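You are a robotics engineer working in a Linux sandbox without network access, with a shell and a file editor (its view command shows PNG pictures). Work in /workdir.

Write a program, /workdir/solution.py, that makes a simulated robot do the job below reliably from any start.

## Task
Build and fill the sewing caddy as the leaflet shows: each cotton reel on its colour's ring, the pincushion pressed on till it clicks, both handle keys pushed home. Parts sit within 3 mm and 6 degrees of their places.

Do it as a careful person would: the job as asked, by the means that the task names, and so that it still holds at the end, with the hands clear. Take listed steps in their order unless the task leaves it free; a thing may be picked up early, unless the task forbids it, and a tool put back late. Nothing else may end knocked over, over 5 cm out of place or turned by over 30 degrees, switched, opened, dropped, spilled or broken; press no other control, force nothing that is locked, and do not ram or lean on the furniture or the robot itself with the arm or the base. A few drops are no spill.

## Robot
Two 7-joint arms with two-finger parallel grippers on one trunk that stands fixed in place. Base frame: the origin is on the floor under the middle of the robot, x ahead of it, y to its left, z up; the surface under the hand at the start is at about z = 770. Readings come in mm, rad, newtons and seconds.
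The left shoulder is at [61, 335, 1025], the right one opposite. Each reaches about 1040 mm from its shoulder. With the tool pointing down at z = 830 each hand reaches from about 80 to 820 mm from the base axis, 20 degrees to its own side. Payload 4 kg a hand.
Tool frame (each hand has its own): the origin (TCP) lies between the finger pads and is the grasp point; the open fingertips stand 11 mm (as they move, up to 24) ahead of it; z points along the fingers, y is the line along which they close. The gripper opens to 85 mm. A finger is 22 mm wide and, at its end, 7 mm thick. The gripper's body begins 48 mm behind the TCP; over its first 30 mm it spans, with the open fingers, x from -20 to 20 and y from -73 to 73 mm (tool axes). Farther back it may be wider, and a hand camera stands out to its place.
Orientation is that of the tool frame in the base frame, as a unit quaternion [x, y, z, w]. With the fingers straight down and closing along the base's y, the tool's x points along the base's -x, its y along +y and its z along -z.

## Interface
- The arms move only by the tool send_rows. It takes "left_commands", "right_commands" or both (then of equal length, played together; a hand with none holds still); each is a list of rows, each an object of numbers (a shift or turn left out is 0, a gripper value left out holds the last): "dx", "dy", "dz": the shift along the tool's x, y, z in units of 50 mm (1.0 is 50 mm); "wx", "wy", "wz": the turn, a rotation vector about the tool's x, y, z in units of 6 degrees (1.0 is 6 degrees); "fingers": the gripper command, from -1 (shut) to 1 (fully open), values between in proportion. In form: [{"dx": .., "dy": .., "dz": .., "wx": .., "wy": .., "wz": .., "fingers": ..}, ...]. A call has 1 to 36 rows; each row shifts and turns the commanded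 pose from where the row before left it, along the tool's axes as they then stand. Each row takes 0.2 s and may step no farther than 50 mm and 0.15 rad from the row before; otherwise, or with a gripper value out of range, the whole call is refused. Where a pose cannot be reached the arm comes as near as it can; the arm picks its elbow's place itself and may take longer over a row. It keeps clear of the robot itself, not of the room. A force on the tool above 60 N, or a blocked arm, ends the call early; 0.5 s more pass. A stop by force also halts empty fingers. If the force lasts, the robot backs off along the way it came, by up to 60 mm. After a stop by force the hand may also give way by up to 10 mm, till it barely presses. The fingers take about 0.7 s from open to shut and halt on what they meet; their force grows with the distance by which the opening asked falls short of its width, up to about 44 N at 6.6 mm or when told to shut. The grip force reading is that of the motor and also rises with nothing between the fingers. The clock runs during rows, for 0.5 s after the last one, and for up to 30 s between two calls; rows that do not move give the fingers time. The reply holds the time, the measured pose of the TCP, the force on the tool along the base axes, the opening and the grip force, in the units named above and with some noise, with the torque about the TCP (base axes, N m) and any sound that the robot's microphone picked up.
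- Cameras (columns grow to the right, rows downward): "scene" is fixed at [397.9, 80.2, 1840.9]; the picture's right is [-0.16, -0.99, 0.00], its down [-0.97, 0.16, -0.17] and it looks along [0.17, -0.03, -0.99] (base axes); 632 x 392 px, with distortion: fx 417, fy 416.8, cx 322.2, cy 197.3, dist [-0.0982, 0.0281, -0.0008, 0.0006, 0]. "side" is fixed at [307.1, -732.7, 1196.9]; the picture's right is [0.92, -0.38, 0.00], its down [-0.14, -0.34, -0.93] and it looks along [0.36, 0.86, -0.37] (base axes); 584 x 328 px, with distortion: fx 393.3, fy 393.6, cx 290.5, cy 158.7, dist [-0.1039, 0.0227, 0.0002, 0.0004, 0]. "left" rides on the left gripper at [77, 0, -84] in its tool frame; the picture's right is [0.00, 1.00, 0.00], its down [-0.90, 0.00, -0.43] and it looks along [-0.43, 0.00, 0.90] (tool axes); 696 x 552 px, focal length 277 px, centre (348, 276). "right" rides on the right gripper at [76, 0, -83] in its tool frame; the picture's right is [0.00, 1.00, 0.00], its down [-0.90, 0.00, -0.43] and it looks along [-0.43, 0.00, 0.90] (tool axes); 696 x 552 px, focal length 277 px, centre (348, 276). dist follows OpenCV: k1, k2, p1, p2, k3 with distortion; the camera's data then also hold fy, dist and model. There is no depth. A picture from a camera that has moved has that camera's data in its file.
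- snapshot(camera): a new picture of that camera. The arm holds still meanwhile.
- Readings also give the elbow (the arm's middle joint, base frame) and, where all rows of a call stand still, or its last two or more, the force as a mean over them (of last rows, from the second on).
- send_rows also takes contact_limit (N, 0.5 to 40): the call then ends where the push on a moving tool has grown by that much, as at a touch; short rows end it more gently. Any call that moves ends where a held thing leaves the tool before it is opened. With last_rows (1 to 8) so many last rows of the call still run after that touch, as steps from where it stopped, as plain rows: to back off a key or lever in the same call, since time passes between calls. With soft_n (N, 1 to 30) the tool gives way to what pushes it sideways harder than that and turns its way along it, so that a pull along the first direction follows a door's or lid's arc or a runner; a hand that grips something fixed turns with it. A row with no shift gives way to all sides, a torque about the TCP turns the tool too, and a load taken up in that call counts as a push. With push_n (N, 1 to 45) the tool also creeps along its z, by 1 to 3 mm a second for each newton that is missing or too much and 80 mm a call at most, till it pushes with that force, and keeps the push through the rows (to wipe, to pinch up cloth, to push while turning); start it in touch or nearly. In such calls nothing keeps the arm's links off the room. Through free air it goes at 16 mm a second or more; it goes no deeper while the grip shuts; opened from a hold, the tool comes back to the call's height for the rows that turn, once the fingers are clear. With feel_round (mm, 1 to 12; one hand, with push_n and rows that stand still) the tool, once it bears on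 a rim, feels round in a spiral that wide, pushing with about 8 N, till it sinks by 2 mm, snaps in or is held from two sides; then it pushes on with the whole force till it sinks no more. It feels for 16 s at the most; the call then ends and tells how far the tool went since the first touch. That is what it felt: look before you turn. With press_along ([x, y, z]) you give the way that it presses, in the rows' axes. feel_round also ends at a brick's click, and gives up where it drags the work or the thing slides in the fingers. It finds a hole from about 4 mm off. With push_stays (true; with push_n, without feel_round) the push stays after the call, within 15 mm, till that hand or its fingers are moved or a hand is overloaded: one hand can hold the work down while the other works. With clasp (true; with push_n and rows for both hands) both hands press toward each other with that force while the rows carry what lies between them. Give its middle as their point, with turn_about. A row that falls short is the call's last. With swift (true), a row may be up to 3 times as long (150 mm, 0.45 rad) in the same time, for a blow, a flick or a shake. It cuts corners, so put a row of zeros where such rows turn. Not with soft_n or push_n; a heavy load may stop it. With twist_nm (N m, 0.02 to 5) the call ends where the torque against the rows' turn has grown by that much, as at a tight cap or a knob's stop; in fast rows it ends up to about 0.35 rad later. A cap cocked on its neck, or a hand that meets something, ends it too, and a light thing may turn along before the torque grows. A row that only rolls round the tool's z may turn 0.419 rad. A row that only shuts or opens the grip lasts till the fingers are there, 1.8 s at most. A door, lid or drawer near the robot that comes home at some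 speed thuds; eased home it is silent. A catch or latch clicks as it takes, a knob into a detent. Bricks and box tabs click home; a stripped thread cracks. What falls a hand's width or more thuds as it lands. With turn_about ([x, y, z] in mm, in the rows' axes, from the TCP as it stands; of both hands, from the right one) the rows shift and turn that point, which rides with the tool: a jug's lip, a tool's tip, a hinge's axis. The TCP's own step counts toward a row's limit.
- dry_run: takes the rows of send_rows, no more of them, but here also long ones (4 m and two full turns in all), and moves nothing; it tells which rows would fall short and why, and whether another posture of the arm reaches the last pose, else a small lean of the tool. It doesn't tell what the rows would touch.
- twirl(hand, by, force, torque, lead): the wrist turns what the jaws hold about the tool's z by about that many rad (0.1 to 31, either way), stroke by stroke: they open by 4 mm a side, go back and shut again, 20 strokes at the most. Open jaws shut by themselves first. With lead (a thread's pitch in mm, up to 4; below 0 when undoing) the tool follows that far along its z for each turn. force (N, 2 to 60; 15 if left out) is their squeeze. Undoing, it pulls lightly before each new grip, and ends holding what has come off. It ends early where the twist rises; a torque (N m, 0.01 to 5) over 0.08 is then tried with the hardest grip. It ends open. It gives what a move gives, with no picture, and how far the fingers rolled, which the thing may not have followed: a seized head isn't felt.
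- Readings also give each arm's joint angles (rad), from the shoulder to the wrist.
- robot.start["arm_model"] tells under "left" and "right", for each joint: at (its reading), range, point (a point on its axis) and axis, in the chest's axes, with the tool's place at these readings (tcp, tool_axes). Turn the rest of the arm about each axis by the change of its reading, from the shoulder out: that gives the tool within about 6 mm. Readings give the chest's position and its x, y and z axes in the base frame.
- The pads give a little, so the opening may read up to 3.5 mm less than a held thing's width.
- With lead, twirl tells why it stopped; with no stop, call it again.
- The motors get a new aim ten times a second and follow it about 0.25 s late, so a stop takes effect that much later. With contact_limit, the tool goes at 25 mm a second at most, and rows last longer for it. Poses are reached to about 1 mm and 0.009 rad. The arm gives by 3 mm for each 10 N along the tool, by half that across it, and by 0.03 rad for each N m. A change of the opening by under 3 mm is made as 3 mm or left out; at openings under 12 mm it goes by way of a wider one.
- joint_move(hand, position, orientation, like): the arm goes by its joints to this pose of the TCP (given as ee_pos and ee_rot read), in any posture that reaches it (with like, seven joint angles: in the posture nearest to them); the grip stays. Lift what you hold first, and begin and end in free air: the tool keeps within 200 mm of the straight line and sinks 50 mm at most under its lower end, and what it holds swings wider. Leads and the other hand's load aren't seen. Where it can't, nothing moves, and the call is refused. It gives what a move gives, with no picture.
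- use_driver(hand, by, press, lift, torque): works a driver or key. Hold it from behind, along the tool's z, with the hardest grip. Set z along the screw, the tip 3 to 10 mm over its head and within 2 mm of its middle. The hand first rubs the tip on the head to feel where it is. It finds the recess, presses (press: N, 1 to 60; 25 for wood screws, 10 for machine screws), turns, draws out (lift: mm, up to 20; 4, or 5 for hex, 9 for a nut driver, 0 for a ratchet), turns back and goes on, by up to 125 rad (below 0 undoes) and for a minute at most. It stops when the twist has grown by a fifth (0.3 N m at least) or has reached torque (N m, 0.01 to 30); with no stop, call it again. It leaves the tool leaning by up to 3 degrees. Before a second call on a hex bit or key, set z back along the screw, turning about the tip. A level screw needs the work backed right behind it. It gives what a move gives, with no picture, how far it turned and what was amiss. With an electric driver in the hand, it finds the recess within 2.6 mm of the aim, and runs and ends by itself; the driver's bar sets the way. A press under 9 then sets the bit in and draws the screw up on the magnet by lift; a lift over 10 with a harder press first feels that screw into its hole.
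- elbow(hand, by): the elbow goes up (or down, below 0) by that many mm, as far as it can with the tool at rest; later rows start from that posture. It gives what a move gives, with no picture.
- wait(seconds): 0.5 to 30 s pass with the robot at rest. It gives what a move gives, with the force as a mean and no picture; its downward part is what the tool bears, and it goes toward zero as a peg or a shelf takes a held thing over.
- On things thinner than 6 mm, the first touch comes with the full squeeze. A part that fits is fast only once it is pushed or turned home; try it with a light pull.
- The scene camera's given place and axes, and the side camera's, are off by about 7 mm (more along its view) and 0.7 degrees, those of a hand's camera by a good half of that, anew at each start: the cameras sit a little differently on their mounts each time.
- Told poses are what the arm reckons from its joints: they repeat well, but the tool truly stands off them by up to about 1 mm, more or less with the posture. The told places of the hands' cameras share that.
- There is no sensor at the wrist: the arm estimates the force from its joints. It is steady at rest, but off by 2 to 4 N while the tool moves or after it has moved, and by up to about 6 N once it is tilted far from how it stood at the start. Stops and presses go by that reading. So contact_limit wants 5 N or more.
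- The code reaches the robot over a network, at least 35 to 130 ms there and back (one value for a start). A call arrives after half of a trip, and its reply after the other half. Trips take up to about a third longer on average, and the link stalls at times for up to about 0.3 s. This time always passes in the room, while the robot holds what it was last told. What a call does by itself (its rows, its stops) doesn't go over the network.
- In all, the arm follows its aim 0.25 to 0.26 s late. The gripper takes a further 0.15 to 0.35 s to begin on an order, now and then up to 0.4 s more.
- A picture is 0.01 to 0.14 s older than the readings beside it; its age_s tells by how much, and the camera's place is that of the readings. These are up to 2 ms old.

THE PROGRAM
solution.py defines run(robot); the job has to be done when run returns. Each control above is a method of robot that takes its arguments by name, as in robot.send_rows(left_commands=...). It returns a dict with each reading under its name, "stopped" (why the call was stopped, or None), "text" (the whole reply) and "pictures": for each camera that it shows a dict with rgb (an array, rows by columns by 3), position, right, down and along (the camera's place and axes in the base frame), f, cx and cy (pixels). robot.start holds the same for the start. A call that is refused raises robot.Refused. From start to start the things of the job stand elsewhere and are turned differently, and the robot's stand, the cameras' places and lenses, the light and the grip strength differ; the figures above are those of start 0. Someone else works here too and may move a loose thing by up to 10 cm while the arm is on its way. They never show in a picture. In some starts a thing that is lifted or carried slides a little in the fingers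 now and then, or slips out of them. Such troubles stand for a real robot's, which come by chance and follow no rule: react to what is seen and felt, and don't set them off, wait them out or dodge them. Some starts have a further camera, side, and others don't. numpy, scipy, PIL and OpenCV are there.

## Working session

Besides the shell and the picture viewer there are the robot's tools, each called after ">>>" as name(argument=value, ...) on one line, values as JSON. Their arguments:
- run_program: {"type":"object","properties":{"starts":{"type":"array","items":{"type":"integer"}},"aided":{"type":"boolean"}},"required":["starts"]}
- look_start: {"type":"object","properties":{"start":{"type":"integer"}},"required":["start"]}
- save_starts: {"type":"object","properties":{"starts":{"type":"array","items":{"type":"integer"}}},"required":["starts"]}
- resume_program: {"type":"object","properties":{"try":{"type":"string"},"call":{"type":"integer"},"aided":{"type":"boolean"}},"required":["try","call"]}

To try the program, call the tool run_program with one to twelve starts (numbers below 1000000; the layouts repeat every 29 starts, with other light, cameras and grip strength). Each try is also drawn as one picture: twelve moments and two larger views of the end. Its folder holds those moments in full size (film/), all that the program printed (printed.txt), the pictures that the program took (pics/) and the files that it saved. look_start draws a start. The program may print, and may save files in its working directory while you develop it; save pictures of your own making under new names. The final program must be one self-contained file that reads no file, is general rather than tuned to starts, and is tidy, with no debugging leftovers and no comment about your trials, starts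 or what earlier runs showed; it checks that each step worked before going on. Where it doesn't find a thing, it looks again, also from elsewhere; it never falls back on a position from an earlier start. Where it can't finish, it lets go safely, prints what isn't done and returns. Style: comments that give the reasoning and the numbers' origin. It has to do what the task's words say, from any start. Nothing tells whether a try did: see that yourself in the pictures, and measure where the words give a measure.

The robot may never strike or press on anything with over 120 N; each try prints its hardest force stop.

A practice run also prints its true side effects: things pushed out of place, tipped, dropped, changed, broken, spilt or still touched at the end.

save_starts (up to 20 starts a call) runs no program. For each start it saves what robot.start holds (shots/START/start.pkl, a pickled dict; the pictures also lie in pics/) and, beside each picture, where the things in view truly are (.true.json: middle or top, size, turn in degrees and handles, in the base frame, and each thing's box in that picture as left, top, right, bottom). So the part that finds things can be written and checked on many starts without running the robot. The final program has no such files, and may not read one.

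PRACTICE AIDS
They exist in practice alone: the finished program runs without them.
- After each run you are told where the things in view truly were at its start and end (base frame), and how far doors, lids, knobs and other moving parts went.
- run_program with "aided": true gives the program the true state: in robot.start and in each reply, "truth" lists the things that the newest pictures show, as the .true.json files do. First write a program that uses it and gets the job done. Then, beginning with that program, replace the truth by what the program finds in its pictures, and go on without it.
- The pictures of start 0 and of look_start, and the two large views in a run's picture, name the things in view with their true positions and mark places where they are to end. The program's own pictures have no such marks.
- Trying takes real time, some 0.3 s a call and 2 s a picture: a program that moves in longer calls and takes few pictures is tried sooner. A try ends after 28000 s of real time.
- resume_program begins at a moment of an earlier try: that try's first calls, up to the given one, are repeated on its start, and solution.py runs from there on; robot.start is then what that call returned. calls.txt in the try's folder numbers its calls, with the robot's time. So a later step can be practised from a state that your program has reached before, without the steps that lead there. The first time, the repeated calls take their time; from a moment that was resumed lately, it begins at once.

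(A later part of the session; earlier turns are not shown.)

>>> run_program(starts=[33,34,41,42,43,44,1,2])

```text
start 33: the program ran to its end; ended at 1403 s after 777 calls; force stops 0; side effects: none; picture: runs/015_start33/film.png
truly, at the start (base frame, mm): sewing caddy base middle [650.0, 26.0, 795.0], turned 41.0 degrees; caddy divider middle [679.0, 389.0, 802.0], turned -89.0 degrees; caddy upright middle [716.0, 454.0, 845.0], turned 140.0 degrees; handle key middle [591.0, 387.0, 803.0], turned 1.0 degrees; caddy divider middle [681.0, 329.0, 802.0], turned -89.0 degrees; caddy upright middle [771.0, 331.0, 851.0], turned -89.0 degrees; handle key middle [593.0, 327.0, 803.0], turned 1.0 degrees; caddy handle bar middle [688.0, 251.0, 812.0], turned 1.0 degrees; spool pin middle [711.0, -180.0, 817.0], turned -73.0 degrees; red cotton reel middle [684.0, -314.0, 820.0], turned -73.0 degrees; spool pin middle [723.0, -220.0, 817.0], turned -73.0 degrees; yellow cotton reel middle [595.0, -228.0, 820.0], turned -73.0 degrees; spool pin middle [735.0, -260.0, 817.0], turned -73.0 degrees; green cotton reel middle [637.0, -366.0, 820.0], turned -73.0 degrees; spool pin middle [747.0, -300.0, 817.0], turned -73.0 degrees; blue cotton reel middle [662.0, -245.0, 820.0], turned -73.0 degrees
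truly, at the end (base frame, mm): sewing caddy base middle [651.0, 26.0, 795.0], turned 41.0 degrees; caddy divider middle [647.0, -25.0, 805.0], turned -139.0 degrees; caddy upright middle [558.0, -54.0, 855.0], turned 41.0 degrees; handle key middle [560.0, -53.0, 919.0], turned -139.0 degrees; caddy divider middle [702.0, 23.0, 805.0], turned -139.0 degrees; caddy upright middle [743.0, 106.0, 855.0], turned -139.0 degrees; handle key middle [740.0, 104.0, 919.0], turned 41.0 degrees; caddy handle bar middle [650.0, 26.0, 906.0], turned 41.0 degrees; spool pin middle [692.0, 125.0, 824.0], turned -79.0 degrees; red cotton reel middle [547.0, -1.0, 832.0], turned -150.0 degrees; spool pin middle [656.0, 93.0, 824.0], turned -49.0 degrees; yellow cotton reel middle [583.0, 31.0, 832.0], turned -48.0 degrees; spool pin middle [620.0, 62.0, 824.0], turned -45.0 degrees; green cotton reel middle [620.0, 62.0, 832.0], turned -41.0 degrees; spool pin middle [583.0, 30.0, 824.0], turned -53.0 degrees; blue cotton reel middle [656.0, 94.0, 832.0], turned -30.0 degrees
Trouble: the divider slipped out of the left hand
Trouble: the ribbon spool slipped out of the right hand
Trouble: the thimble slipped out of the right hand
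Trouble: the right hand fell short of where it was to go
Trouble: there is no place to put the ribbon spool
Trouble: the ribbon spool isn't where it was
Trouble: there is no clear way for the left hand
Trouble: there is no clear way for the left hand
Trouble: the pincushion slipped out of the left hand
Trouble: the pin slipped out of the right hand
Trouble: the fingers closed to 0.0 mm on the pin
Trouble: the reel slipped out of the right hand
Trouble: the reel slipped out of the right hand
Trouble: the handle bar slipped out of the left hand
Trouble: the key slipped out of the left hand
The caddy is built and filled.

start 34: the program ran to its end; ended at 3244 s after 1039 calls; force stops 0; side effects: none; picture: runs/015_start34/film.png
truly, at the start (base frame, mm): sewing caddy base middle [562.0, 130.0, 795.0], turned -58.0 degrees; caddy divider middle [656.0, 508.0, 802.0], turned -105.0 degrees; caddy upright middle [743.0, 484.0, 851.0], turned -105.0 degrees; handle key middle [571.0, 531.0, 803.0], turned -15.0 degrees; caddy divider middle [640.0, 450.0, 802.0], turned -105.0 degrees; caddy upright middle [727.0, 426.0, 851.0], turned -105.0 degrees; handle key middle [555.0, 473.0, 803.0], turned -15.0 degrees; caddy handle bar middle [624.0, 373.0, 812.0], turned -15.0 degrees; spool pin middle [659.0, -86.0, 817.0], turned -90.0 degrees; red cotton reel middle [593.0, -206.0, 820.0], turned -90.0 degrees; spool pin middle [658.0, -128.0, 817.0], turned -90.0 degrees; yellow cotton reel middle [533.0, -98.0, 820.0], turned -90.0 degrees; spool pin middle [658.0, -170.0, 817.0], turned -90.0 degrees; green cotton reel middle [533.0, -242.0, 820.0], turned -90.0 degrees; spool pin middle [658.0, -212.0, 817.0], turned -90.0 degrees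; blue cotton reel middle [593.0, -134.0, 820.0], turned -90.0 degrees
truly, at the end (base frame, mm): sewing caddy base middle [558.0, 127.0, 795.0], turned -58.0 degrees; caddy divider middle [508.0, 139.0, 805.0], turned 122.0 degrees; caddy upright middle [495.0, 232.0, 855.0], turned -58.0 degrees; handle key middle [496.0, 230.0, 919.0], turned 122.0 degrees; caddy divider middle [547.0, 77.0, 805.0], turned -58.0 degrees; caddy upright middle [622.0, 23.0, 855.0], turned -58.0 degrees; handle key middle [545.0, 346.0, 778.0], turned 128.0 degrees; caddy handle bar middle [558.0, 128.0, 906.0], turned -59.0 degrees; spool pin middle [649.0, 70.0, 824.0], turned -78.0 degrees; red cotton reel middle [548.0, 234.0, 832.0], turned -96.0 degrees; spool pin middle [623.0, 111.0, 824.0], turned -55.0 degrees; yellow cotton reel middle [574.0, 192.0, 832.0], turned -70.0 degrees; spool pin middle [599.0, 152.0, 824.0], turned -49.0 degrees; green cotton reel middle [599.0, 151.0, 832.0], turned -86.0 degrees; spool pin middle [573.0, 193.0, 824.0], turned -78.0 degrees; blue cotton reel middle [624.0, 112.0, 832.0], turned -89.0 degrees
Trouble: the divider slipped out of the left hand
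Trouble: the divider slipped out of the right hand
Trouble: the divider missed its seat
Trouble: the ribbon spool slipped out of the left hand
Trouble: the pincushion slipped out of the left hand
Trouble: the pincushion is nowhere to be seen
Trouble: the pincushion is nowhere to be seen
Trouble: the pincushion isn't where it was
Trouble: the pincushion isn't where it was
Trouble: the pincushion isn't where it was
Trouble: the pincushion is nowhere to be seen
Trouble: the pin slipped out of the right hand
Trouble: the pin slipped out of the right hand
Trouble: no hand can take the reel as it lies
Trouble: there is no clear way for the right hand
Trouble: there is no clear way for the right hand
Trouble: there is no clear way for the right hand
Trouble: there is no clear way for the right hand
Trouble: there is no clear way for the right hand
Trouble: there is no clear way for the right hand
Trouble: there is no clear way for the right hand
Trouble: there is no clear way for the right hand
Trouble: there is no clear way for the right hand
Trouble: there is no clear way for the right hand
Trouble: there is no clear way for the right hand
Trouble: there is no clear way for the right hand
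Trouble: there is no clear way for the right hand
Trouble: there is no clear way for the right hand
Trouble: there is no clear way for the right hand
Trouble: there is no clear way for the right hand
Trouble: there is no clear way for the right hand
Trouble: there is no clear way for the right hand
Trouble: there is no clear way for the right hand
Trouble: there is no clear way for the right hand
Trouble: the handle bar slipped out of the left hand
Trouble: the key slipped out of the left hand
Trouble: no hand can take the key as it lies
Trouble: the key slipped out of the left hand
Trouble: no hand can take the key as it lies
Trouble: no hand can take the key as it lies
Not done: pincushion, key

start 41: the program ran to its end; ended at 2468 s after 1110 calls; force stops 0; side effects: none; picture: runs/015_start41/film.png
truly, at the start (base frame, mm): sewing caddy base middle [570.0, -45.0, 795.0], turned -73.0 degrees; caddy divider middle [655.0, 300.0, 802.0], turned -90.0 degrees; caddy upright middle [713.0, 349.0, 845.0], turned 32.0 degrees; handle key middle [567.0, 300.0, 803.0], turned 0.0 degrees; caddy divider middle [655.0, 240.0, 802.0], turned -90.0 degrees; caddy upright middle [799.0, 226.0, 845.0], turned 10.0 degrees; handle key middle [567.0, 240.0, 803.0], turned 0.0 degrees; caddy handle bar middle [660.0, 162.0, 812.0], turned 0.0 degrees; spool pin middle [739.0, -300.0, 817.0], turned -104.0 degrees; red cotton reel middle [648.0, -402.0, 820.0], turned -104.0 degrees; spool pin middle [729.0, -341.0, 817.0], turned -104.0 degrees; yellow cotton reel middle [615.0, -282.0, 820.0], turned -104.0 degrees; spool pin middle [719.0, -382.0, 817.0], turned -104.0 degrees; green cotton reel middle [581.0, -422.0, 820.0], turned -104.0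 degrees; spool pin middle [709.0, -423.0, 817.0], turned -104.0 degrees; blue cotton reel middle [665.0, -332.0, 820.0], turned -104.0 degrees
truly, at the end (base frame, mm): sewing caddy base middle [570.0, -45.0, 795.0], turned -73.0 degrees; caddy divider middle [525.0, -21.0, 805.0], turned -73.0 degrees; caddy upright middle [535.0, 72.0, 855.0], turned 107.0 degrees; handle key middle [421.0, -138.0, 790.0], turned 26.0 degrees; caddy divider middle [546.0, -90.0, 805.0], turned -73.0 degrees; caddy upright middle [605.0, -162.0, 855.0], turned -73.0 degrees; handle key middle [605.0, -160.0, 919.0], turned -73.0 degrees; caddy handle bar middle [571.0, -46.0, 906.0], turned -73.0 degrees; spool pin middle [643.0, -124.0, 824.0], turned -93.0 degrees; red cotton reel middle [588.0, 60.0, 832.0], turned -44.0 degrees; spool pin middle [628.0, -77.0, 825.0], turned -73.0 degrees; yellow cotton reel middle [602.0, 15.0, 832.0], turned -52.0 degrees; spool pin middle [615.0, -32.0, 824.0], turned 90.0 degrees; green cotton reel middle [614.0, -31.0, 832.0], turned -33.0 degrees; spool pin middle [602.0, 14.0, 824.0], turned -63.0 degrees; blue cotton reel middle [628.0, -77.0, 832.0], turned -45.0 degrees
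of the right hand
Trouble: the pincushion slipped out of the right hand
Trouble: the pincushion is nowhere to be seen
Trouble: the pincushion isn't where it was
Trouble: the pin slipped out of the right hand
Trouble: the fingers closed to 0.0 mm on the pin
Trouble: the fingers closed to 0.0 mm on the pin
Trouble: the fingers closed to 0.0 mm on the pin
Trouble: the fingers closed to 0.0 mm on the pin
Trouble: the fingers closed to 0.0 mm on the pin
Trouble: the fingers closed to 0.0 mm on the pin
Trouble: the fingers closed to 0.0 mm on the pin
Trouble: no hand can take the pin as it lies
Trouble: the fingers closed to 0.0 mm on the pin
Trouble: the upright slipped out of the left hand
Trouble: the handle bar slipped out of the left hand
Trouble: the key slipped out of the left hand
Trouble: the key slipped out of the right hand
Trouble: there is no clear way for the left hand
Trouble: the left hand fell short of where it was to go
Trouble: the left hand fell short of where it was to go
Trouble: the left hand fell short of where it was to go
Trouble: the left hand fell short of where it was to go
Trouble: the left hand fell short of where it was to go
Trouble: the left hand fell short of where it was to go
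Trouble: there is no clear way for the left hand
Trouble: the left hand fell short of where it was to go
Trouble: there is no clear way for the left hand
Trouble: the left hand fell short of where it was to go
Trouble: the left hand fell short of where it was to go
Trouble: the left hand fell short of where it was to go
Trouble: the left hand fell short of where it was to go
Trouble: the left hand fell short of where it was to go
Trouble: the left hand fell short of where it was to go
Trouble: there is no clear way for the left hand
Trouble: there is no clear way for the left hand
Trouble: there is no clear way for the left hand
Trouble: there is no clear way for the left hand
Trouble: there is no clear way for the left hand
Trouble: the left hand fell short of where it was to go
Trouble: the left hand fell short of where it was to go
Trouble: the left hand fell short of where it was to go
Trouble: the left hand fell short of where it was to go
Trouble: the left hand fell short of where it was to go
Trouble: there is no clear way for the left hand
Trouble: there is no clear way for the left hand
Trouble: there is no clear way for the left hand
Trouble: there is no clear way for the left hand
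Trouble: there is no clear way for the left hand
Not done: key

start 42: the program ran to its end; ended at 3234 s after 1952 calls; force stops 0; side effects: none; picture: runs/015_start42/film.png
truly, at the start (base frame, mm): sewing caddy base middle [639.0, -5.0, 795.0], turned 72.0 degrees; caddy divider middle [637.0, 362.0, 802.0], turned -92.0 degrees; caddy upright middle [650.0, 438.0, 845.0], turned 69.0 degrees; handle key middle [549.0, 365.0, 803.0], turned -2.0 degrees; caddy divider middle [635.0, 302.0, 802.0], turned -92.0 degrees; caddy upright middle [725.0, 299.0, 851.0], turned -92.0 degrees; handle key middle [547.0, 305.0, 803.0], turned -2.0 degrees; caddy handle bar middle [637.0, 224.0, 812.0], turned -2.0 degrees; spool pin middle [701.0, -246.0, 817.0], turned -79.0 degrees; red cotton reel middle [661.0, -376.0, 820.0], turned -79.0 degrees; spool pin middle [710.0, -287.0, 817.0], turned -79.0 degrees; yellow cotton reel middle [581.0, -282.0, 820.0], turned -79.0 degrees; spool pin middle [718.0, -328.0, 817.0], turned -79.0 degrees; green cotton reel middle [609.0, -423.0, 820.0], turned -79.0 degrees; spool pin middle [726.0, -369.0, 817.0], turned -79.0 degrees; blue cotton reel middle [647.0, -305.0, 820.0], turned -79.0 degrees
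truly, at the end (base frame, mm): sewing caddy base middle [639.0, -7.0, 795.0], turned 71.0 degrees; caddy divider middle [662.0, -52.0, 805.0], turned -108.0 degrees; caddy upright middle [600.0, -123.0, 855.0], turned 71.0 degrees; handle key middle [421.0, -140.0, 778.0], turned -60.0 degrees; caddy divider middle [685.0, 15.0, 805.0], turned -109.0 degrees; caddy upright middle [678.0, 109.0, 855.0], turned -108.0 degrees; handle key middle [677.0, 107.0, 919.0], turned 72.0 degrees; caddy handle bar middle [639.0, -7.0, 906.0], turned -109.0 degrees; spool pin middle [625.0, 99.0, 824.0], turned -42.0 degrees; red cotton reel middle [563.0, -83.0, 832.0], turned -49.0 degrees; spool pin middle [617.0, -54.0, 809.0], turned 179.0 degrees; yellow cotton reel middle [581.0, -38.0, 832.0], turned -50.0 degrees; spool pin middle [595.0, 8.0, 824.0], turned -21.0 degrees; green cotton reel middle [594.0, 8.0, 832.0], turned -25.0 degrees; spool pin middle [580.0, -38.0, 825.0], turned -45.0 degrees; blue cotton reel middle [515.0, -60.0, 796.0], turned 40.0 degrees
an take the reel as it lies
Trouble: the reel isn't where it was
Trouble: the right hand fell short of where it was to go
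Trouble: the right hand fell short of where it was to go
Trouble: the right hand fell short of where it was to go
Trouble: the right hand fell short of where it was to go
Trouble: the right hand fell short of where it was to go
Trouble: the right hand fell short of where it was to go
Trouble: the right hand fell short of where it was to go
Trouble: the right hand fell short of where it was to go
Trouble: the right hand fell short of where it was to go
Trouble: the right hand fell short of where it was to go
Trouble: the right hand fell short of where it was to go
Trouble: the right hand fell short of where it was to go
Trouble: the right hand fell short of where it was to go
Trouble: the right hand fell short of where it was to go
Trouble: the right hand fell short of where it was to go
Trouble: the right hand fell short of where it was to go
Trouble: the right hand fell short of where it was to go
Trouble: the right hand fell short of where it was to go
Trouble: the reel isn't where it was
Trouble: the reel is nowhere to be seen
Trouble: the left hand fell short of where it was to go
Trouble: the right hand fell short of where it was to go
Trouble: the right hand fell short of where it was to go
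Trouble: the right hand fell short of where it was to go
Trouble: the right hand fell short of where it was to go
Trouble: the right hand fell short of where it was to go
Trouble: the right hand fell short of where it was to go
Trouble: the right hand fell short of where it was to go
Trouble: the right hand fell short of where it was to go
Trouble: the right hand fell short of where it was to go
Trouble: the handle bar slipped out of the left hand
Trouble: the right hand fell short of where it was to go
Trouble: the right hand fell short of where it was to go
Trouble: the right hand fell short of where it was to go
Trouble: the right hand fell short of where it was to go
Trouble: the right hand fell short of where it was to go
Trouble: the right hand fell short of where it was to go
Trouble: the right hand fell short of where it was to go
Trouble: the right hand fell short of where it was to go
Trouble: the right hand fell short of where it was to go
Trouble: the key slipped out of the left hand
Trouble: there is no place to put the key
Trouble: there is no place to put the key
Trouble: there is no place to put the key
Not done: pin, reel, key

start 43: the program ran to its end; ended at 1228 s after 665 calls; force stops 0; side effects: none; picture: runs/015_start43/film.png
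truly, at the start (base frame, mm): sewing caddy base middle [693.0, -95.0, 795.0], turned -173.0 degrees; caddy divider middle [679.0, 290.0, 802.0], turned -103.0 degrees; caddy upright middle [709.0, 406.0, 845.0], turned -14.0 degrees; handle key middle [593.0, 310.0, 803.0], turned -13.0 degrees; caddy divider middle [665.0, 232.0, 802.0], turned -103.0 degrees; caddy upright middle [753.0, 212.0, 851.0], turned -103.0 degrees; handle key middle [580.0, 251.0, 803.0], turned -13.0 degrees; caddy handle bar middle [653.0, 155.0, 812.0], turned -13.0 degrees; spool pin middle [669.0, -266.0, 817.0], turned -78.0 degrees; red cotton reel middle [630.0, -397.0, 820.0], turned -78.0 degrees; spool pin middle [677.0, -307.0, 817.0], turned -78.0 degrees; yellow cotton reel middle [549.0, -303.0, 820.0], turned -78.0 degrees; spool pin middle [686.0, -348.0, 817.0], turned -78.0 degrees; green cotton reel middle [579.0, -444.0, 820.0], turned -78.0 degrees; spool pin middle [695.0, -389.0, 817.0], turned -78.0 degrees; blue cotton reel middle [615.0, -326.0, 820.0], turned -78.0 degrees
truly, at the end (base frame, mm): sewing caddy base middle [693.0, -95.0, 795.0], turned -173.0 degrees; caddy divider middle [725.0, -55.0, 805.0], turned -173.0 degrees; caddy upright middle [815.0, -81.0, 855.0], turned 7.0 degrees; handle key middle [593.0, 310.0, 803.0], turned -13.0 degrees; caddy divider middle [653.0, -63.0, 805.0], turned -173.0 degrees; caddy upright middle [572.0, -109.0, 855.0], turned -173.0 degrees; handle key middle [579.0, 251.0, 803.0], turned -13.0 degrees; caddy handle bar middle [676.0, 89.0, 776.0], turned -8.0 degrees; spool pin middle [603.0, -153.0, 824.0], turned -63.0 degrees; red cotton reel middle [728.0, -300.0, 784.0], turned 3.0 degrees; spool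 pin middle [652.0, -147.0, 825.0], turned -107.0 degrees; yellow cotton reel middle [747.0, -136.0, 832.0], turned -113.0 degrees; spool pin middle [699.0, -142.0, 824.0], turned -63.0 degrees; green cotton reel middle [699.0, -142.0, 832.0], turned -129.0 degrees; spool pin middle [747.0, -136.0, 824.0], turned -56.0 degrees; blue cotton reel middle [652.0, -146.0, 832.0], turned -63.0 degrees
Trouble: the divider slipped out of the left hand
Trouble: the divider slipped out of the left hand
Trouble: the divider slipped out of the left hand
Trouble: the divider slipped out of the left hand
Trouble: the ribbon spool slipped out of the right hand
Trouble: the pincushion slipped out of the right hand
Trouble: the pin slipped out of the right hand
Trouble: the pin slipped out of the right hand
Trouble: the reel slipped out of the right hand
Trouble: no hand can take the reel as it lies
Trouble: the reel slipped out of the right hand
Trouble: no hand can take the reel as it lies
Trouble: no hand can take the reel as it lies
Trouble: the handle bar slipped out of the right hand
Trouble: no hand can take the handle bar as it lies
Trouble: no hand can take the handle bar as it lies
Trouble: no hand can take the handle bar as it lies
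Stopped: the step with the handle bar can't be finished
Not done: reel, handle bar, key, key

start 44: the program ran to its end; ended at 1431 s after 808 calls; force stops 0; side effects: none; picture: runs/015_start44/film.png
truly, at the start (base frame, mm): sewing caddy base middle [679.0, 84.0, 795.0], turned 69.0 degrees; caddy divider middle [681.0, 481.0, 802.0], turned -101.0 degrees; caddy upright middle [770.0, 465.0, 851.0], turned -101.0 degrees; handle key middle [595.0, 497.0, 803.0], turned -11.0 degrees; caddy divider middle [670.0, 422.0, 802.0], turned -101.0 degrees; caddy upright middle [758.0, 406.0, 851.0], turned -101.0 degrees; handle key middle [584.0, 438.0, 803.0], turned -11.0 degrees; caddy handle bar middle [661.0, 345.0, 812.0], turned -11.0 degrees; spool pin middle [680.0, -124.0, 817.0], turned -89.0 degrees; red cotton reel middle [617.0, -245.0, 820.0], turned -89.0 degrees; spool pin middle [680.0, -166.0, 817.0], turned -89.0 degrees; yellow cotton reel middle [555.0, -138.0, 820.0], turned -89.0 degrees; spool pin middle [681.0, -208.0, 817.0], turned -89.0 degrees; green cotton reel middle [558.0, -282.0, 820.0], turned -89.0 degrees; spool pin middle [682.0, -250.0, 817.0], turned -89.0 degrees; blue cotton reel middle [616.0, -173.0, 820.0], turned -89.0 degrees
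truly, at the end (base frame, mm): sewing caddy base middle [679.0, 84.0, 795.0], turned 69.0 degrees; caddy divider middle [699.0, 37.0, 805.0], turned -111.0 degrees; caddy upright middle [635.0, -30.0, 855.0], turned -111.0 degrees; handle key middle [635.0, -27.0, 919.0], turned -111.0 degrees; caddy divider middle [725.0, 105.0, 805.0], turned -111.0 degrees; caddy upright middle [723.0, 198.0, 855.0], turned -111.0 degrees; handle key middle [722.0, 195.0, 919.0], turned 69.0 degrees; caddy handle bar middle [679.0, 84.0, 906.0], turned -111.0 degrees; spool pin middle [670.0, 191.0, 824.0], turned -137.0 degrees; red cotton reel middle [601.0, 12.0, 832.0], turned -72.0 degrees; spool pin middle [653.0, 146.0, 825.0], turned -91.0 degrees; yellow cotton reel middle [618.0, 56.0, 832.0], turned -51.0 degrees; spool pin middle [635.0, 101.0, 824.0], turned -61.0 degrees; green cotton reel middle [634.0, 101.0, 832.0], turned -11.0 degrees; spool pin middle [618.0, 57.0, 824.0], turned -61.0 degrees; blue cotton reel middle [654.0, 145.0, 832.0], turned -29.0 degrees
Trouble: the divider slipped out of the left hand
Trouble: the divider isn't where it was
Trouble: the divider slipped out of the left hand
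Trouble: the ribbon spool slipped out of the left hand
Trouble: the thimble slipped out of the left hand
Trouble: the pin slipped out of the left hand
Trouble: the fingers closed to 0.0 mm on the pin
Trouble: the fingers closed to 0.0 mm on the pin
Trouble: the reel slipped out of the left hand
Trouble: there is no clear way for the right hand
Trouble: there is no clear way for the right hand
Trouble: there is no clear way for the right hand
Trouble: there is no clear way for the right hand
Trouble: there is no clear way for the right hand
Trouble: there is no clear way for the right hand
Trouble: there is no clear way for the right hand
Trouble: there is no clear way for the right hand
Trouble: there is no clear way for the right hand
Trouble: the upright met something over its seat
Trouble: the key slipped out of the left hand
The caddy is built and filled.

start 1: the program ran to its end; ended at 1870 s after 817 calls; force stops 0; side effects: none; picture: runs/015_start1/film.png
truly, at the start (base frame, mm): sewing caddy base middle [546.0, 133.0, 795.0], turned 13.0 degrees; caddy divider middle [630.0, 453.0, 802.0], turned -88.0 degrees; caddy upright middle [688.0, 502.0, 845.0], turned 144.0 degrees; handle key middle [542.0, 449.0, 803.0], turned 2.0 degrees; caddy divider middle [632.0, 393.0, 802.0], turned -88.0 degrees; caddy upright middle [722.0, 396.0, 851.0], turned -88.0 degrees; handle key middle [544.0, 389.0, 803.0], turned 2.0 degrees; caddy handle bar middle [640.0, 315.0, 812.0], turned 2.0 degrees; spool pin middle [702.0, -155.0, 817.0], turned -74.0 degrees; red cotton reel middle [673.0, -288.0, 820.0], turned -74.0 degrees; spool pin middle [714.0, -195.0, 817.0], turned -74.0 degrees; yellow cotton reel middle [585.0,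 -202.0, 820.0], turned -74.0 degrees; spool pin middle [726.0, -235.0, 817.0], turned -74.0 degrees; green cotton reel middle [626.0, -340.0, 820.0], turned -74.0 degrees; spool pin middle [737.0, -276.0, 817.0], turned -74.0 degrees; blue cotton reel middle [653.0, -219.0, 820.0], turned -74.0 degrees
truly, at the end (base frame, mm): sewing caddy base middle [546.0, 133.0, 795.0], turned 13.0 degrees; caddy divider middle [518.0, 89.0, 805.0], turned 13.0 degrees; caddy upright middle [427.0, 106.0, 855.0], turned 13.0 degrees; handle key middle [429.0, 107.0, 919.0], turned -167.0 degrees; caddy divider middle [589.0, 105.0, 805.0], turned -168.0 degrees; caddy upright middle [665.0, 160.0, 855.0], turned -167.0 degrees; handle key middle [661.0, 159.0, 919.0], turned 13.0 degrees; caddy handle bar middle [545.0, 132.0, 906.0], turned 13.0 degrees; spool pin middle [629.0, 200.0, 825.0], turned -17.0 degrees; red cotton reel middle [458.0, 136.0, 820.0], turned -101.0 degrees; spool pin middle [582.0, 189.0, 824.0], turned -180.0 degrees; yellow cotton reel middle [489.0, 169.0, 832.0], turned -38.0 degrees; spool pin middle [536.0, 179.0, 824.0], turned -37.0 degrees; green cotton reel middle [537.0, 179.0, 832.0], turned -28.0 degrees; spool pin middle [488.0, 168.0, 824.0], turned -26.0 degrees; blue cotton reel middle [581.0, 190.0, 832.0], turned -17.0 degrees
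Trouble: the divider slipped out of the left hand
Trouble: the divider slipped out of the left hand
Trouble: the ribbon spool slipped out of the right hand
Trouble: the ribbon spool isn't where it was
Trouble: the thimble slipped out of the right hand
Trouble: the pin slipped out of the right hand
Trouble: the reel slipped out of the left hand
Trouble: the reel slipped out of the right hand
Trouble: the reel is nowhere to be seen
Trouble: the reel slipped out of the right hand
Trouble: no hand can take the reel as it lies
Trouble: no hand can take the reel as it lies
Trouble: no hand can take the reel as it lies
Trouble: the upright slipped out of the left hand
Not done: reel

start 2: the program ran to its end; ended at 1417 s after 784 calls; force stops 0; side effects: none; picture: runs/015_start2/film.png
truly, at the start (base frame, mm): sewing caddy base middle [663.0, 27.0, 795.0], turned -24.0 degrees; caddy divider middle [746.0, 346.0, 802.0], turned -92.0 degrees; caddy upright middle [735.0, 416.0, 845.0], turned 64.0 degrees; handle key middle [658.0, 348.0, 803.0], turned -2.0 degrees; caddy divider middle [745.0, 286.0, 802.0], turned -92.0 degrees; caddy upright middle [834.0, 283.0, 851.0], turned -92.0 degrees; handle key middle [657.0, 288.0, 803.0], turned -2.0 degrees; caddy handle bar middle [747.0, 208.0, 812.0], turned -2.0 degrees; spool pin middle [795.0, -253.0, 817.0], turned -107.0 degrees; red cotton reel middle [698.0, -349.0, 820.0], turned -107.0 degrees; spool pin middle [783.0, -293.0, 817.0], turned -107.0 degrees; yellow cotton reel middle [672.0, -228.0, 820.0], turned -107.0 degrees; spool pin middle [771.0, -333.0, 817.0], turned -107.0 degrees; green cotton reel middle [630.0, -366.0, 820.0], turned -107.0 degrees; spool pin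 middle [759.0, -373.0, 817.0], turned -107.0 degrees; blue cotton reel middle [719.0, -280.0, 820.0], turned -107.0 degrees
truly, at the end (base frame, mm): sewing caddy base middle [663.0, 27.0, 795.0], turned -24.0 degrees; caddy divider middle [615.0, 9.0, 805.0], turned 156.0 degrees; caddy upright middle [552.0, 77.0, 855.0], turned 156.0 degrees; handle key middle [554.0, 77.0, 919.0], turned 156.0 degrees; caddy divider middle [681.0, -20.0, 805.0], turned -24.0 degrees; caddy upright middle [774.0, -23.0, 855.0], turned 156.0 degrees; handle key middle [771.0, -21.0, 919.0], turned -24.0 degrees; caddy handle bar middle [662.0, 27.0, 906.0], turned -24.0 degrees; spool pin middle [770.0, 31.0, 824.0], turned -108.0 degrees; red cotton reel middle [594.0, 110.0, 832.0], turned -176.0 degrees; spool pin middle [726.0, 50.0, 824.0], turned -83.0 degrees; yellow cotton reel middle [639.0, 89.0, 832.0], turned -66.0 degrees; spool pin middle [682.0, 70.0, 824.0], turned 71.0 degrees; green cotton reel middle [681.0, 71.0, 832.0], turned -35.0 degrees; spool pin middle [638.0, 90.0, 824.0], turned -65.0 degrees; blue cotton reel middle [726.0, 51.0, 832.0], turned -117.0 degrees
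Trouble: the divider slipped out of the left hand
Trouble: the ribbon spool slipped out of the right hand
Trouble: the pin slipped out of the right hand
Trouble: the pin slipped out of the right hand
Trouble: the fingers closed to 0.0 mm on the pin
Trouble: the fingers closed to 0.0 mm on the pin
Trouble: the pin slipped out of the right hand
Trouble: the reel slipped out of the right hand
Trouble: the upright slipped out of the left hand
Trouble: the key slipped out of the left hand
The caddy is built and filled.
```

```bash
cd /workdir; ls; wc -l src/*; cat build.sh; cat L; cat R; ls -d */ | head -50
```

```text
L
R
ba.py
build.sh
dev.py
ef.py
explib.py
geo.py
kin.py
m1.py
m1x.py
m2.py
m3.py
m4.py
m5.py
m6.py
m7.py
mont.py
ortho.py
pics
prof.py
runs
shots
solution.py
src
start0
t1.py
t10.py
t11.py
t2.py
t3.py
t4.py
t5.py
t6.py
t7.py
t8.py
t9.py
tmp
v1.py
v2.py
v3.py
   193 src/a_geometry.py
   146 src/b_kit.py
   314 src/c_vision.py
   172 src/d_arm.py
   151 src/e_steps.py
   272 src/f_room.py
   371 src/g_look.py
   342 src/h_job.py
    79 src/z_dev.py
  2040 total
#!/bin/bash
cd /workdir
if [ "$1" = final ]; then cat src/[a-y]_*.py | grep -v '#dev$' > solution.py; else cat src/[a-z]_*.py > solution.py; fi
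python -m pyflakes solution.py 2>/dev/null; python -c "import ast;ast.parse(open('solution.py').read())"; wc -l solution.py
#!/bin/bash
# L run start [pattern] : the log without per-call lines
f=$(printf "runs/%03d_start%s/log.txt" $1 $2); grep -n -v '^   \.\|^   view' $f | grep -E "${3:-.}" | cut -c1-${W:-220}
#!/bin/bash
# R run start from to : raw log lines
f=$(printf "runs/%03d_start%s/log.txt" $1 $2); sed -n "$3,$4p" $f | sed -e "s/{'contact_limit': \([0-9]*\)}/c\1/; s/the commanded pose is now the measured one//; s/  */ /g" | cut -c1-${W:-230}
pics/
runs/
shots/
src/
start0/
tmp/
```

```bash
cd /workdir; cat src/a_geometry.py src/b_kit.py
```

```text
"""Builds and fills the sewing caddy in the order of its leaflet.

Every part is known by its shape.  Its pose comes from fitting the shape's edges to the hand
cameras' pictures.  One hand carries a part, the other watches it from the side, so that the part
is lined up with its seat as it lies in the fingers at that moment.  Units: mm, degrees, newtons.
"""
import itertools
import math
from dataclasses import dataclass, field, replace

import cv2
import numpy as np
from scipy.optimize import linear_sum_assignment
from scipy.spatial.transform import Rotation

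UP = np.array([0.0, 0.0, 1.0])


class Trouble(Exception):
    """A step did not work; the message says what was seen or felt."""


class Stuck(Trouble):
    """Trying again at once is no use."""


# ---------------------------------------------------------------- poses (4 x 4 matrices)

def frame(x=0.0, y=0.0, z=0.0, yaw=0.0, pitch=0.0, roll=0.0):
    """A pose: turned about z, then about its new y, then about its new x."""
    pose = np.eye(4)
    pose[:3, :3] = Rotation.from_euler("ZYX", [yaw, pitch, roll], degrees=True).as_matrix()
    pose[:3, 3] = x, y, z
    return pose


def twist(step):
    """The pose that shifts by step[:3] and turns by the rotation vector step[3:] (rad)."""
    pose = np.eye(4)
    pose[:3, :3] = Rotation.from_rotvec(step[3:]).as_matrix()
    pose[:3, 3] = step[:3]
    return pose


def inverse(pose):
    back = np.eye(4)
    back[:3, :3] = pose[:3, :3].T
    back[:3, 3] = -pose[:3, :3].T @ pose[:3, 3]
    return back


def carry(pose, points):
    return np.asarray(points, float) @ pose[:3, :3].T + pose[:3, 3]


def shifted(pose, shift):
    moved = pose.copy()
    moved[:3, 3] += shift
    return moved


def unit(vectors):
    return vectors / (np.linalg.norm(vectors, axis=-1, keepdims=True) + 1e-12)


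def turn_between(a, b):
    """The rotation vector (rad, in a's axes) that takes pose a to pose b."""
    return Rotation.from_matrix(a[:3, :3].T @ b[:3, :3]).as_rotvec()


def angle_between(a, b):
    cosine = (np.sum(a[:3, :3] * b[:3, :3]) - 1) / 2
    return math.degrees(math.acos(min(1.0, max(-1.0, cosine))))


def distance(a, b):
    return float(np.linalg.norm(a[:3, 3] - b[:3, 3]))


def wrap(degrees):
    return (degrees + 180) % 360 - 180


def tool(heading, tilt, place=(0, 0, 0)):
    """A hand with its closing axis level and its camera on the side that heading names.

    With tilt 0 the fingers point straight down; a positive tilt swings them toward the heading.
    """
    return frame(*place, yaw=heading, pitch=-tilt, roll=180)


def heading_of(pose):
    return math.degrees(math.atan2(pose[0, 1], -pose[1, 1]))


def tilt_of(pose):
    return math.degrees(math.atan2(pose[2, 0], -pose[2, 2]))


# ---------------------------------------------------------------- solids

class Solids:
    """Boxes and cylinders, for clearances and lines of sight."""

    def __init__(self, poses=(), halves=(), rounds=()):
        self.poses = np.array(poses, float).reshape(-1, 4, 4)
        self.halves = np.array(halves, float).reshape(-1, 3)
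        self.rounds = np.array(rounds, bool)

    def __add__(self, other):
        return Solids(np.concatenate([self.poses, other.poses]),
                      np.concatenate([self.halves, other.halves]),
                      np.concatenate([self.rounds, other.rounds]))

    def at(self, pose):
        return Solids(pose @ self.poses, self.halves, self.rounds)

    def gap(self, points, most=40.0):
        """The least distance of the points from the solids (below 0 inside), up to most."""
        centres, axes = self.poses[:, :3, 3], self.poses[:, :3, :3]
        extents = np.einsum("nij,nj->ni", np.abs(axes), self.halves) + most
        near = np.all((centres + extents > points.min(0)) & (centres - extents < points.max(0)), 1)
        least = most
        for i in np.flatnonzero(near):
            out = np.abs((points - centres[i]) @ axes[i])
            if self.rounds[i]:
                out[:, 0], out[:, 1] = np.hypot(out[:, 0], out[:, 1]), 0
            out -= self.halves[i]
            worst = np.maximum(np.maximum(out[:, 0], out[:, 1]), out[:, 2])
            if worst.min() < 0:
                least = min(least, worst.min())
            elif worst.min() < least:
                least = min(least, np.linalg.norm(np.maximum(out[worst < least], 0), axis=1).min())
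        return float(least)

    def hide(self, eye, points, grow=-0.3):
        """Which points the solids hide from the eye; shrunk a little, none hides its own edges."""
        hidden = np.zeros(len(points), bool)
        rays = points - eye
        lengths = np.linalg.norm(rays, axis=1)
        rays = rays / lengths[:, None]
        for pose, half, is_round in zip(self.poses, self.halves + grow, self.rounds):
            offset = pose[:3, 3] - eye
            passing = np.flatnonzero(offset @ offset - (rays @ offset) ** 2 < half @ half)
            if not len(passing):
                continue
            start, ways = -offset @ pose[:3, :3], rays[passing] @ pose[:3, :3] + 1e-9
            first, last = (-half - start) / ways, (half - start) / ways
            enter, leave = np.minimum(first, last).max(1), np.maximum(first, last).min(1)
            if is_round:
                a, b = np.sum(ways[:, :2] ** 2, 1), ways[:, :2] @ start[:2]
                root = np.sqrt(np.maximum(b * b - a * (start[:2] @ start[:2] - half[0] ** 2), 0))
                enter, leave = np.maximum(enter, (-b - root) / a), np.minimum(leave, (root - b) / a)
            hidden[passing] |= (enter < leave) & (enter > 0) & (enter < lengths[passing])
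        return hidden

    def skin(self, spacing):
        """Points on the surfaces; large solids get fewer."""
        points = []
        for pose, half, is_round in zip(self.poses, self.halves, self.rounds):
            step = max(spacing, np.sort(half)[1] / 2)
            ticks = [np.linspace(-h, h, math.ceil(2 * h / step) + 1) for h in half]
            grid = np.stack(np.meshgrid(*ticks), -1).reshape(-1, 3)
            grid = grid[np.any(np.abs(grid) > half - 1e-6, 1)]
            if is_round:
                grid[:, :2] = unit(grid[:, :2]) * np.abs(grid[:, :2]).max(1, keepdims=True)
            points.append(carry(pose, grid))
        return np.vstack(points)


def box(x0, x1, y0, y1, z0, z1):
    centre = frame((x0 + x1) / 2, (y0 + y1) / 2, (z0 + z1) / 2)
    return Solids([centre], [np.abs([x1 - x0, y1 - y0, z1 - z0]) / 2], [False])


def cylinder(radius, z0, z1, x=0.0, y=0.0):
    return Solids([frame(x, y, (z0 + z1) / 2)], [(radius, radius, (z1 - z0) / 2)], [True])


def strut(a, b, half_x, half_y, is_round=False):
    """A solid from point a to point b; its x axis stays as near to the frame's x as it can."""
    a, b = np.array(a, float), np.array(b, float)
    along = unit(b - a)
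    across = unit(np.cross(along, [1, 0, 1e-6]))
    pose = np.eye(4)
    pose[:3] = np.column_stack([np.cross(across, along), across, along, (a + b) / 2])
    return Solids([pose], [(half_x, half_y, np.linalg.norm(b - a) / 2)], [is_round])


def joined(solids):
    return sum(solids, Solids())


# ---------------------------------------------------------------- shapes
# An edge is a list of samples: place (3 numbers) and direction (3 numbers).

def line(a, b):
    a, b = np.array(a, float), np.array(b, float)
    length = np.linalg.norm(b - a)
    # Samples keep off the corners, where the picture's edge bends.
    trim = min(2.0, 0.3 * length) / length
    along = np.linspace(trim, 1 - trim, max(2, round(1.6 * length ** 0.6)))[:, None]
    return np.hstack([a + along * (b - a), np.tile((b - a) / length, (len(along), 1))])


def outline(corners):
    return np.vstack([line(a, b) for a, b in zip(corners, corners[1:] + corners[:1])])


def rectangle(x0, x1, y0, y1, z):
    return outline([(x0, y0, z), (x1, y0, z), (x1, y1, z), (x0, y1, z)])


def block(x0, x1, y0, y1, z0, z1):
    posts = [line((x, y, z0), (x, y, z1)) for x in (x0, x1) for y in (y0, y1)]
    return np.vstack(posts + [rectangle(x0, x1, y0, y1, z) for z in (z0, z1)])


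def circle(radius, z, x=0.0, y=0.0):
    angles = np.linspace(0, 2 * np.pi, round(8 + 1.2 * radius), endpoint=False)
    cos, sin, zero = np.cos(angles), np.sin(angles), 0 * angles
    return np.column_stack([x + radius * cos, y + radius * sin, z + zero, -sin, cos, zero])


@dataclass(eq=False)
class Shape:
    """What a thing looks like and the room it takes, in its own frame."""
    solids: Solids
    edges: list
    flanks: list = field(default_factory=list)    # round sides: (radius, z, radius, z)
    domes: list = field(default_factory=list)     # ellipsoids: (radius, half height, z)

    def __post_init__(self):
        self.edges = np.vstack(self.edges)
        self.skin = self.solids.skin(4.0)
        self.middle = (self.skin.min(0) + self.skin.max(0)) / 2

    def samples(self, pose, eye):
        """Edge samples in the room, with the outlines of round sides as the eye sees them."""
        edges = [self.edges]
        x, y, z = carry(inverse(pose), eye)
        for r0, z0, r1, z1 in self.flanks:
            # A cone's outline lies where the eye's tangents touch it at the eye's own height.
            share = (r0 + (r1 - r0) * (z - z0) / (z1 - z0)) / math.hypot(x, y)
            for side in (-1, 1) if abs(share) < 0.85 else ():
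                angle = math.atan2(y, x) + side * math.acos(share)
                cos, sin = math.cos(angle), math.sin(angle)
                edges.append(line((r0 * cos, r0 * sin, z0), (r1 * cos, r1 * sin, z1)))
        for radius, half, middle in self.domes:
            # Scaled to a ball of radius 1, a dome's outline is a circle.
            scale = np.array([radius, radius, half])
            seen = np.array([x, y, z - middle]) / scale
            ring = circle(radius, 0) / [radius, radius, 1, 1, 1, 1]
            axes = strut((0, 0, 0), seen, 1, 1).poses[0, :3, :3].T
            points = (ring[:, :3] @ axes * math.sqrt(1 - 1 / (seen @ seen)) + seen / (seen @ seen)) * scale
            edges.append(np.hstack([points + middle * UP, unit(ring[:, 3:] @ axes * scale)]))
        edges = np.vstack(edges)
        return carry(pose, edges[:, :3]), edges[:, 3:] @ pose[:3, :3].T


# The kit's dimensions, measured in close pictures of it.  A part's frame lies in the middle of
# its foot with z up; that of the base or of a rack in the middle of its top face.
RING_X, RING_Y = (96, 48, 0, -48, -96), 47.0
POST_Y, POCKET_FLOOR, MORTISE_X, SLOT_X = -36.4, -16.0, 122.2, 36.3
SHOULDER_Z = 120 - 26    # an upright's shoulders over the base: its length less the mortise's depth

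BASE = Shape(
    box(-140, 140, -78, 78, -36, -16) + box(-140, 140, -4.1, 78, -17, 0)
    + box(-140, 140, -78, -68.7, -17, 0) + box(104, 140, -78, 0, -17, 0)
    + box(-140, -104, -78, 0, -17, 0)
    + joined(cylinder(4.2, -17, top, x, POST_Y) for x, top in ((71, 14), (0, -1), (-71, -8.5))),
    [block(-140, 140, -78, 78, -36, 0), rectangle(-104, 104, -68.7, -4.1, 0)]
    + [circle(radius, 0, x, RING_Y) for x in RING_X for radius in (20.5, 12.3)]
    + [rectangle(x - 7.2, x + 7.2, -17.3, 16.7, 0) for x in (-MORTISE_X, MORTISE_X)])

REEL_RACK = Shape(box(-110, 110, -130, 130, -24, 0), [block(-110, 110, -130, 130, -24, 0)])
WOOD_RACK = Shape(
    box(-100, 100, -130, 130, -26, 0) + box(44, 92, -86, -74, 0, 10) + box(44, 92, 74, 86, 0, 10),
    [block(-100, 100, -130, 130, -26, 0)]
    + [rectangle(x - 7.2, x + 7.2, 68, 102, 0) for x in (-70, -10)])

DIVIDER = Shape(box(-2.5, 2.5, -36.5, 36.5, 0, 36), [block(-2.5, 2.5, -36.5, 36.5, 0, 36)])
RIBBON = Shape(cylinder(22.2, 0, 2) + cylinder(21.2, 1, 23) + cylinder(22.2, 22, 24),
               [circle(*ring) for ring in ((22.2, 0), (21.2, 2), (21.2, 22), (22.2, 24), (6.2, 0), (6.2, 24))],
               [(21.2, 2, 21.2, 22)])
THIMBLE = Shape(cylinder(9.6, 0, 8) + cylinder(8.4, 7, 16) + cylinder(6.8, 15, 23),
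                [circle(10.2, 0), circle(6.8, 23)], [(10.2, 0, 7.8, 21)])
CUSHION = Shape(cylinder(21.4, 0, 28) + cylinder(17, 27, 40) + cylinder(10, 39, 45),
                [circle(21.4, 0)], [(21.4, 0, 21.4, 28)], [(20.7, 13.5, 33)])
# Only its rounded ends tell how far along a pin lies, so their outlines count twice.
PIN = Shape(cylinder(3, 1.2, 83.8), [np.empty((0, 6))], [(3, 2, 3, 83)], [(2.8, 1.3, 1.3), (2.8, 1.3, 83.7)] * 2)
REEL = Shape(cylinder(15, 0.5, 5) + cylinder(13.7, 0, 52) + cylinder(15, 47, 51.5),
             [circle(*ring) for ring in ((15, 0.8), (13.7, 5), (13.7, 47), (15, 51.2), (5.5, 0), (5.5, 52))],
             [(13.7, 5, 13.7, 47)])
# Where to read the colour of a ring, round a reel's seat, and that of a reel's thread.
RING, THREAD = circle(16.4, 0)[:, :3], np.vstack([circle(13.8, z)[:, :3] for z in (15, 28)])
UPRIGHT = Shape(
    box(-6, 6, -16, 16, 0, 120) + box(-6, 6, -10, 10, 119, 150),
    [rectangle(-6, 6, -16, 16, 0), rectangle(-4.5, 4.5, -8.5, 8.5, 150)]
    + [line((x, y, 0), (x, y, 120)) for x in (-6, 6) for y in (-16, 16)]
    + [line((x, y, 120), (x, y, 148)) for x in (-6, 6) for y in (-10, 10)]
    + [rectangle(-6, 6, 10 * side, 16 * side, 120) for side in (-1, 1)]
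    + [outline([(x, -4.3, 132), (x, 4.3, 132), (x, 4.3, 138.5), (x, -4.3, 138.5)]) for x in (-6, 6)])
BAR = Shape(box(-148, 148, -17, 17, 0, 12),
            [block(-148, 148, -17, 17, 0, 12)]
            + [rectangle(x - 6.3, x + 6.3, -10.3, 10.3, 12) for x in (-122, 122)])
# The key's frame lies under the middle of its head; the shank points along x.
KEY = Shape(box(-8, 8, -8, 8, 0, 15) + box(7, 28, -4, 4, 0, 6) + box(27, 32, -2.5, 2.5, 1.5, 4.5),
            [block(-8, 8, -8, 8, 0, 15), line((32, -2.5, 3), (32, 2.5, 3))]
            + [line((8, y, z), (28, y, z)) for y in (-4, 4) for z in (0, 6)])


def fingertip(width):
    """How far the fingertips stand ahead of the TCP: 11 mm open, 24 shut, on a 57.5 mm link."""
    return math.sqrt(57.5 ** 2 - (width / 2 - 5.7) ** 2) - 33


def hand_solids(width):
    """The gripper at this opening with its cameras and the wrist, in the tool frame."""
    pad, tip = width / 2, fingertip(width)
    swing = math.radians(40) - math.asin((pad - 5.7) / 57.5)
    crank = 30.6 + 31.7 * math.cos(swing - 0.12), -83.5 + 31.7 * math.sin(swing - 0.12)
    parts = [box(-15, 15, -17, 17, -70, -48), box(-15, 15, -37, 37, -105, -58),
             cylinder(38, -150, -102), cylinder(42, -330, -149), box(-56, -33, -16, 16, -125, -82),
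             box(62, 100, -14, 14, -118, -86), box(38, 70, -8, 8, -128, -104),
             box(38, 84, -47, 47, -168, -135)]
    for side in (-1, 1):
        knuckle = np.array([0, side * (pad + 25.5), tip - 51])
        elbow = np.array([0, side * crank[0], crank[1]])
        overhang = 4 * unit(knuckle - elbow)
        parts += [box(-11, 11, side * pad, side * (pad + 7), tip - 37.5, tip),
                  box(-7.5, 7.5, side * (pad + 6), side * (pad + 13), tip - 45, tip - 6),
                  strut((0, side * (pad + 10), tip - 33), knuckle, 7.5, 6),
                  strut(knuckle + overhang, elbow - overhang, 13.5, 6),
                  strut(elbow, (0, side * 30.6, -83.5), 8, 6),
                  strut((0, side * (pad + 7.5), tip - 40), (0, side * 13.2, -77.5), 19.5, 6)]
    return joined(parts)
```

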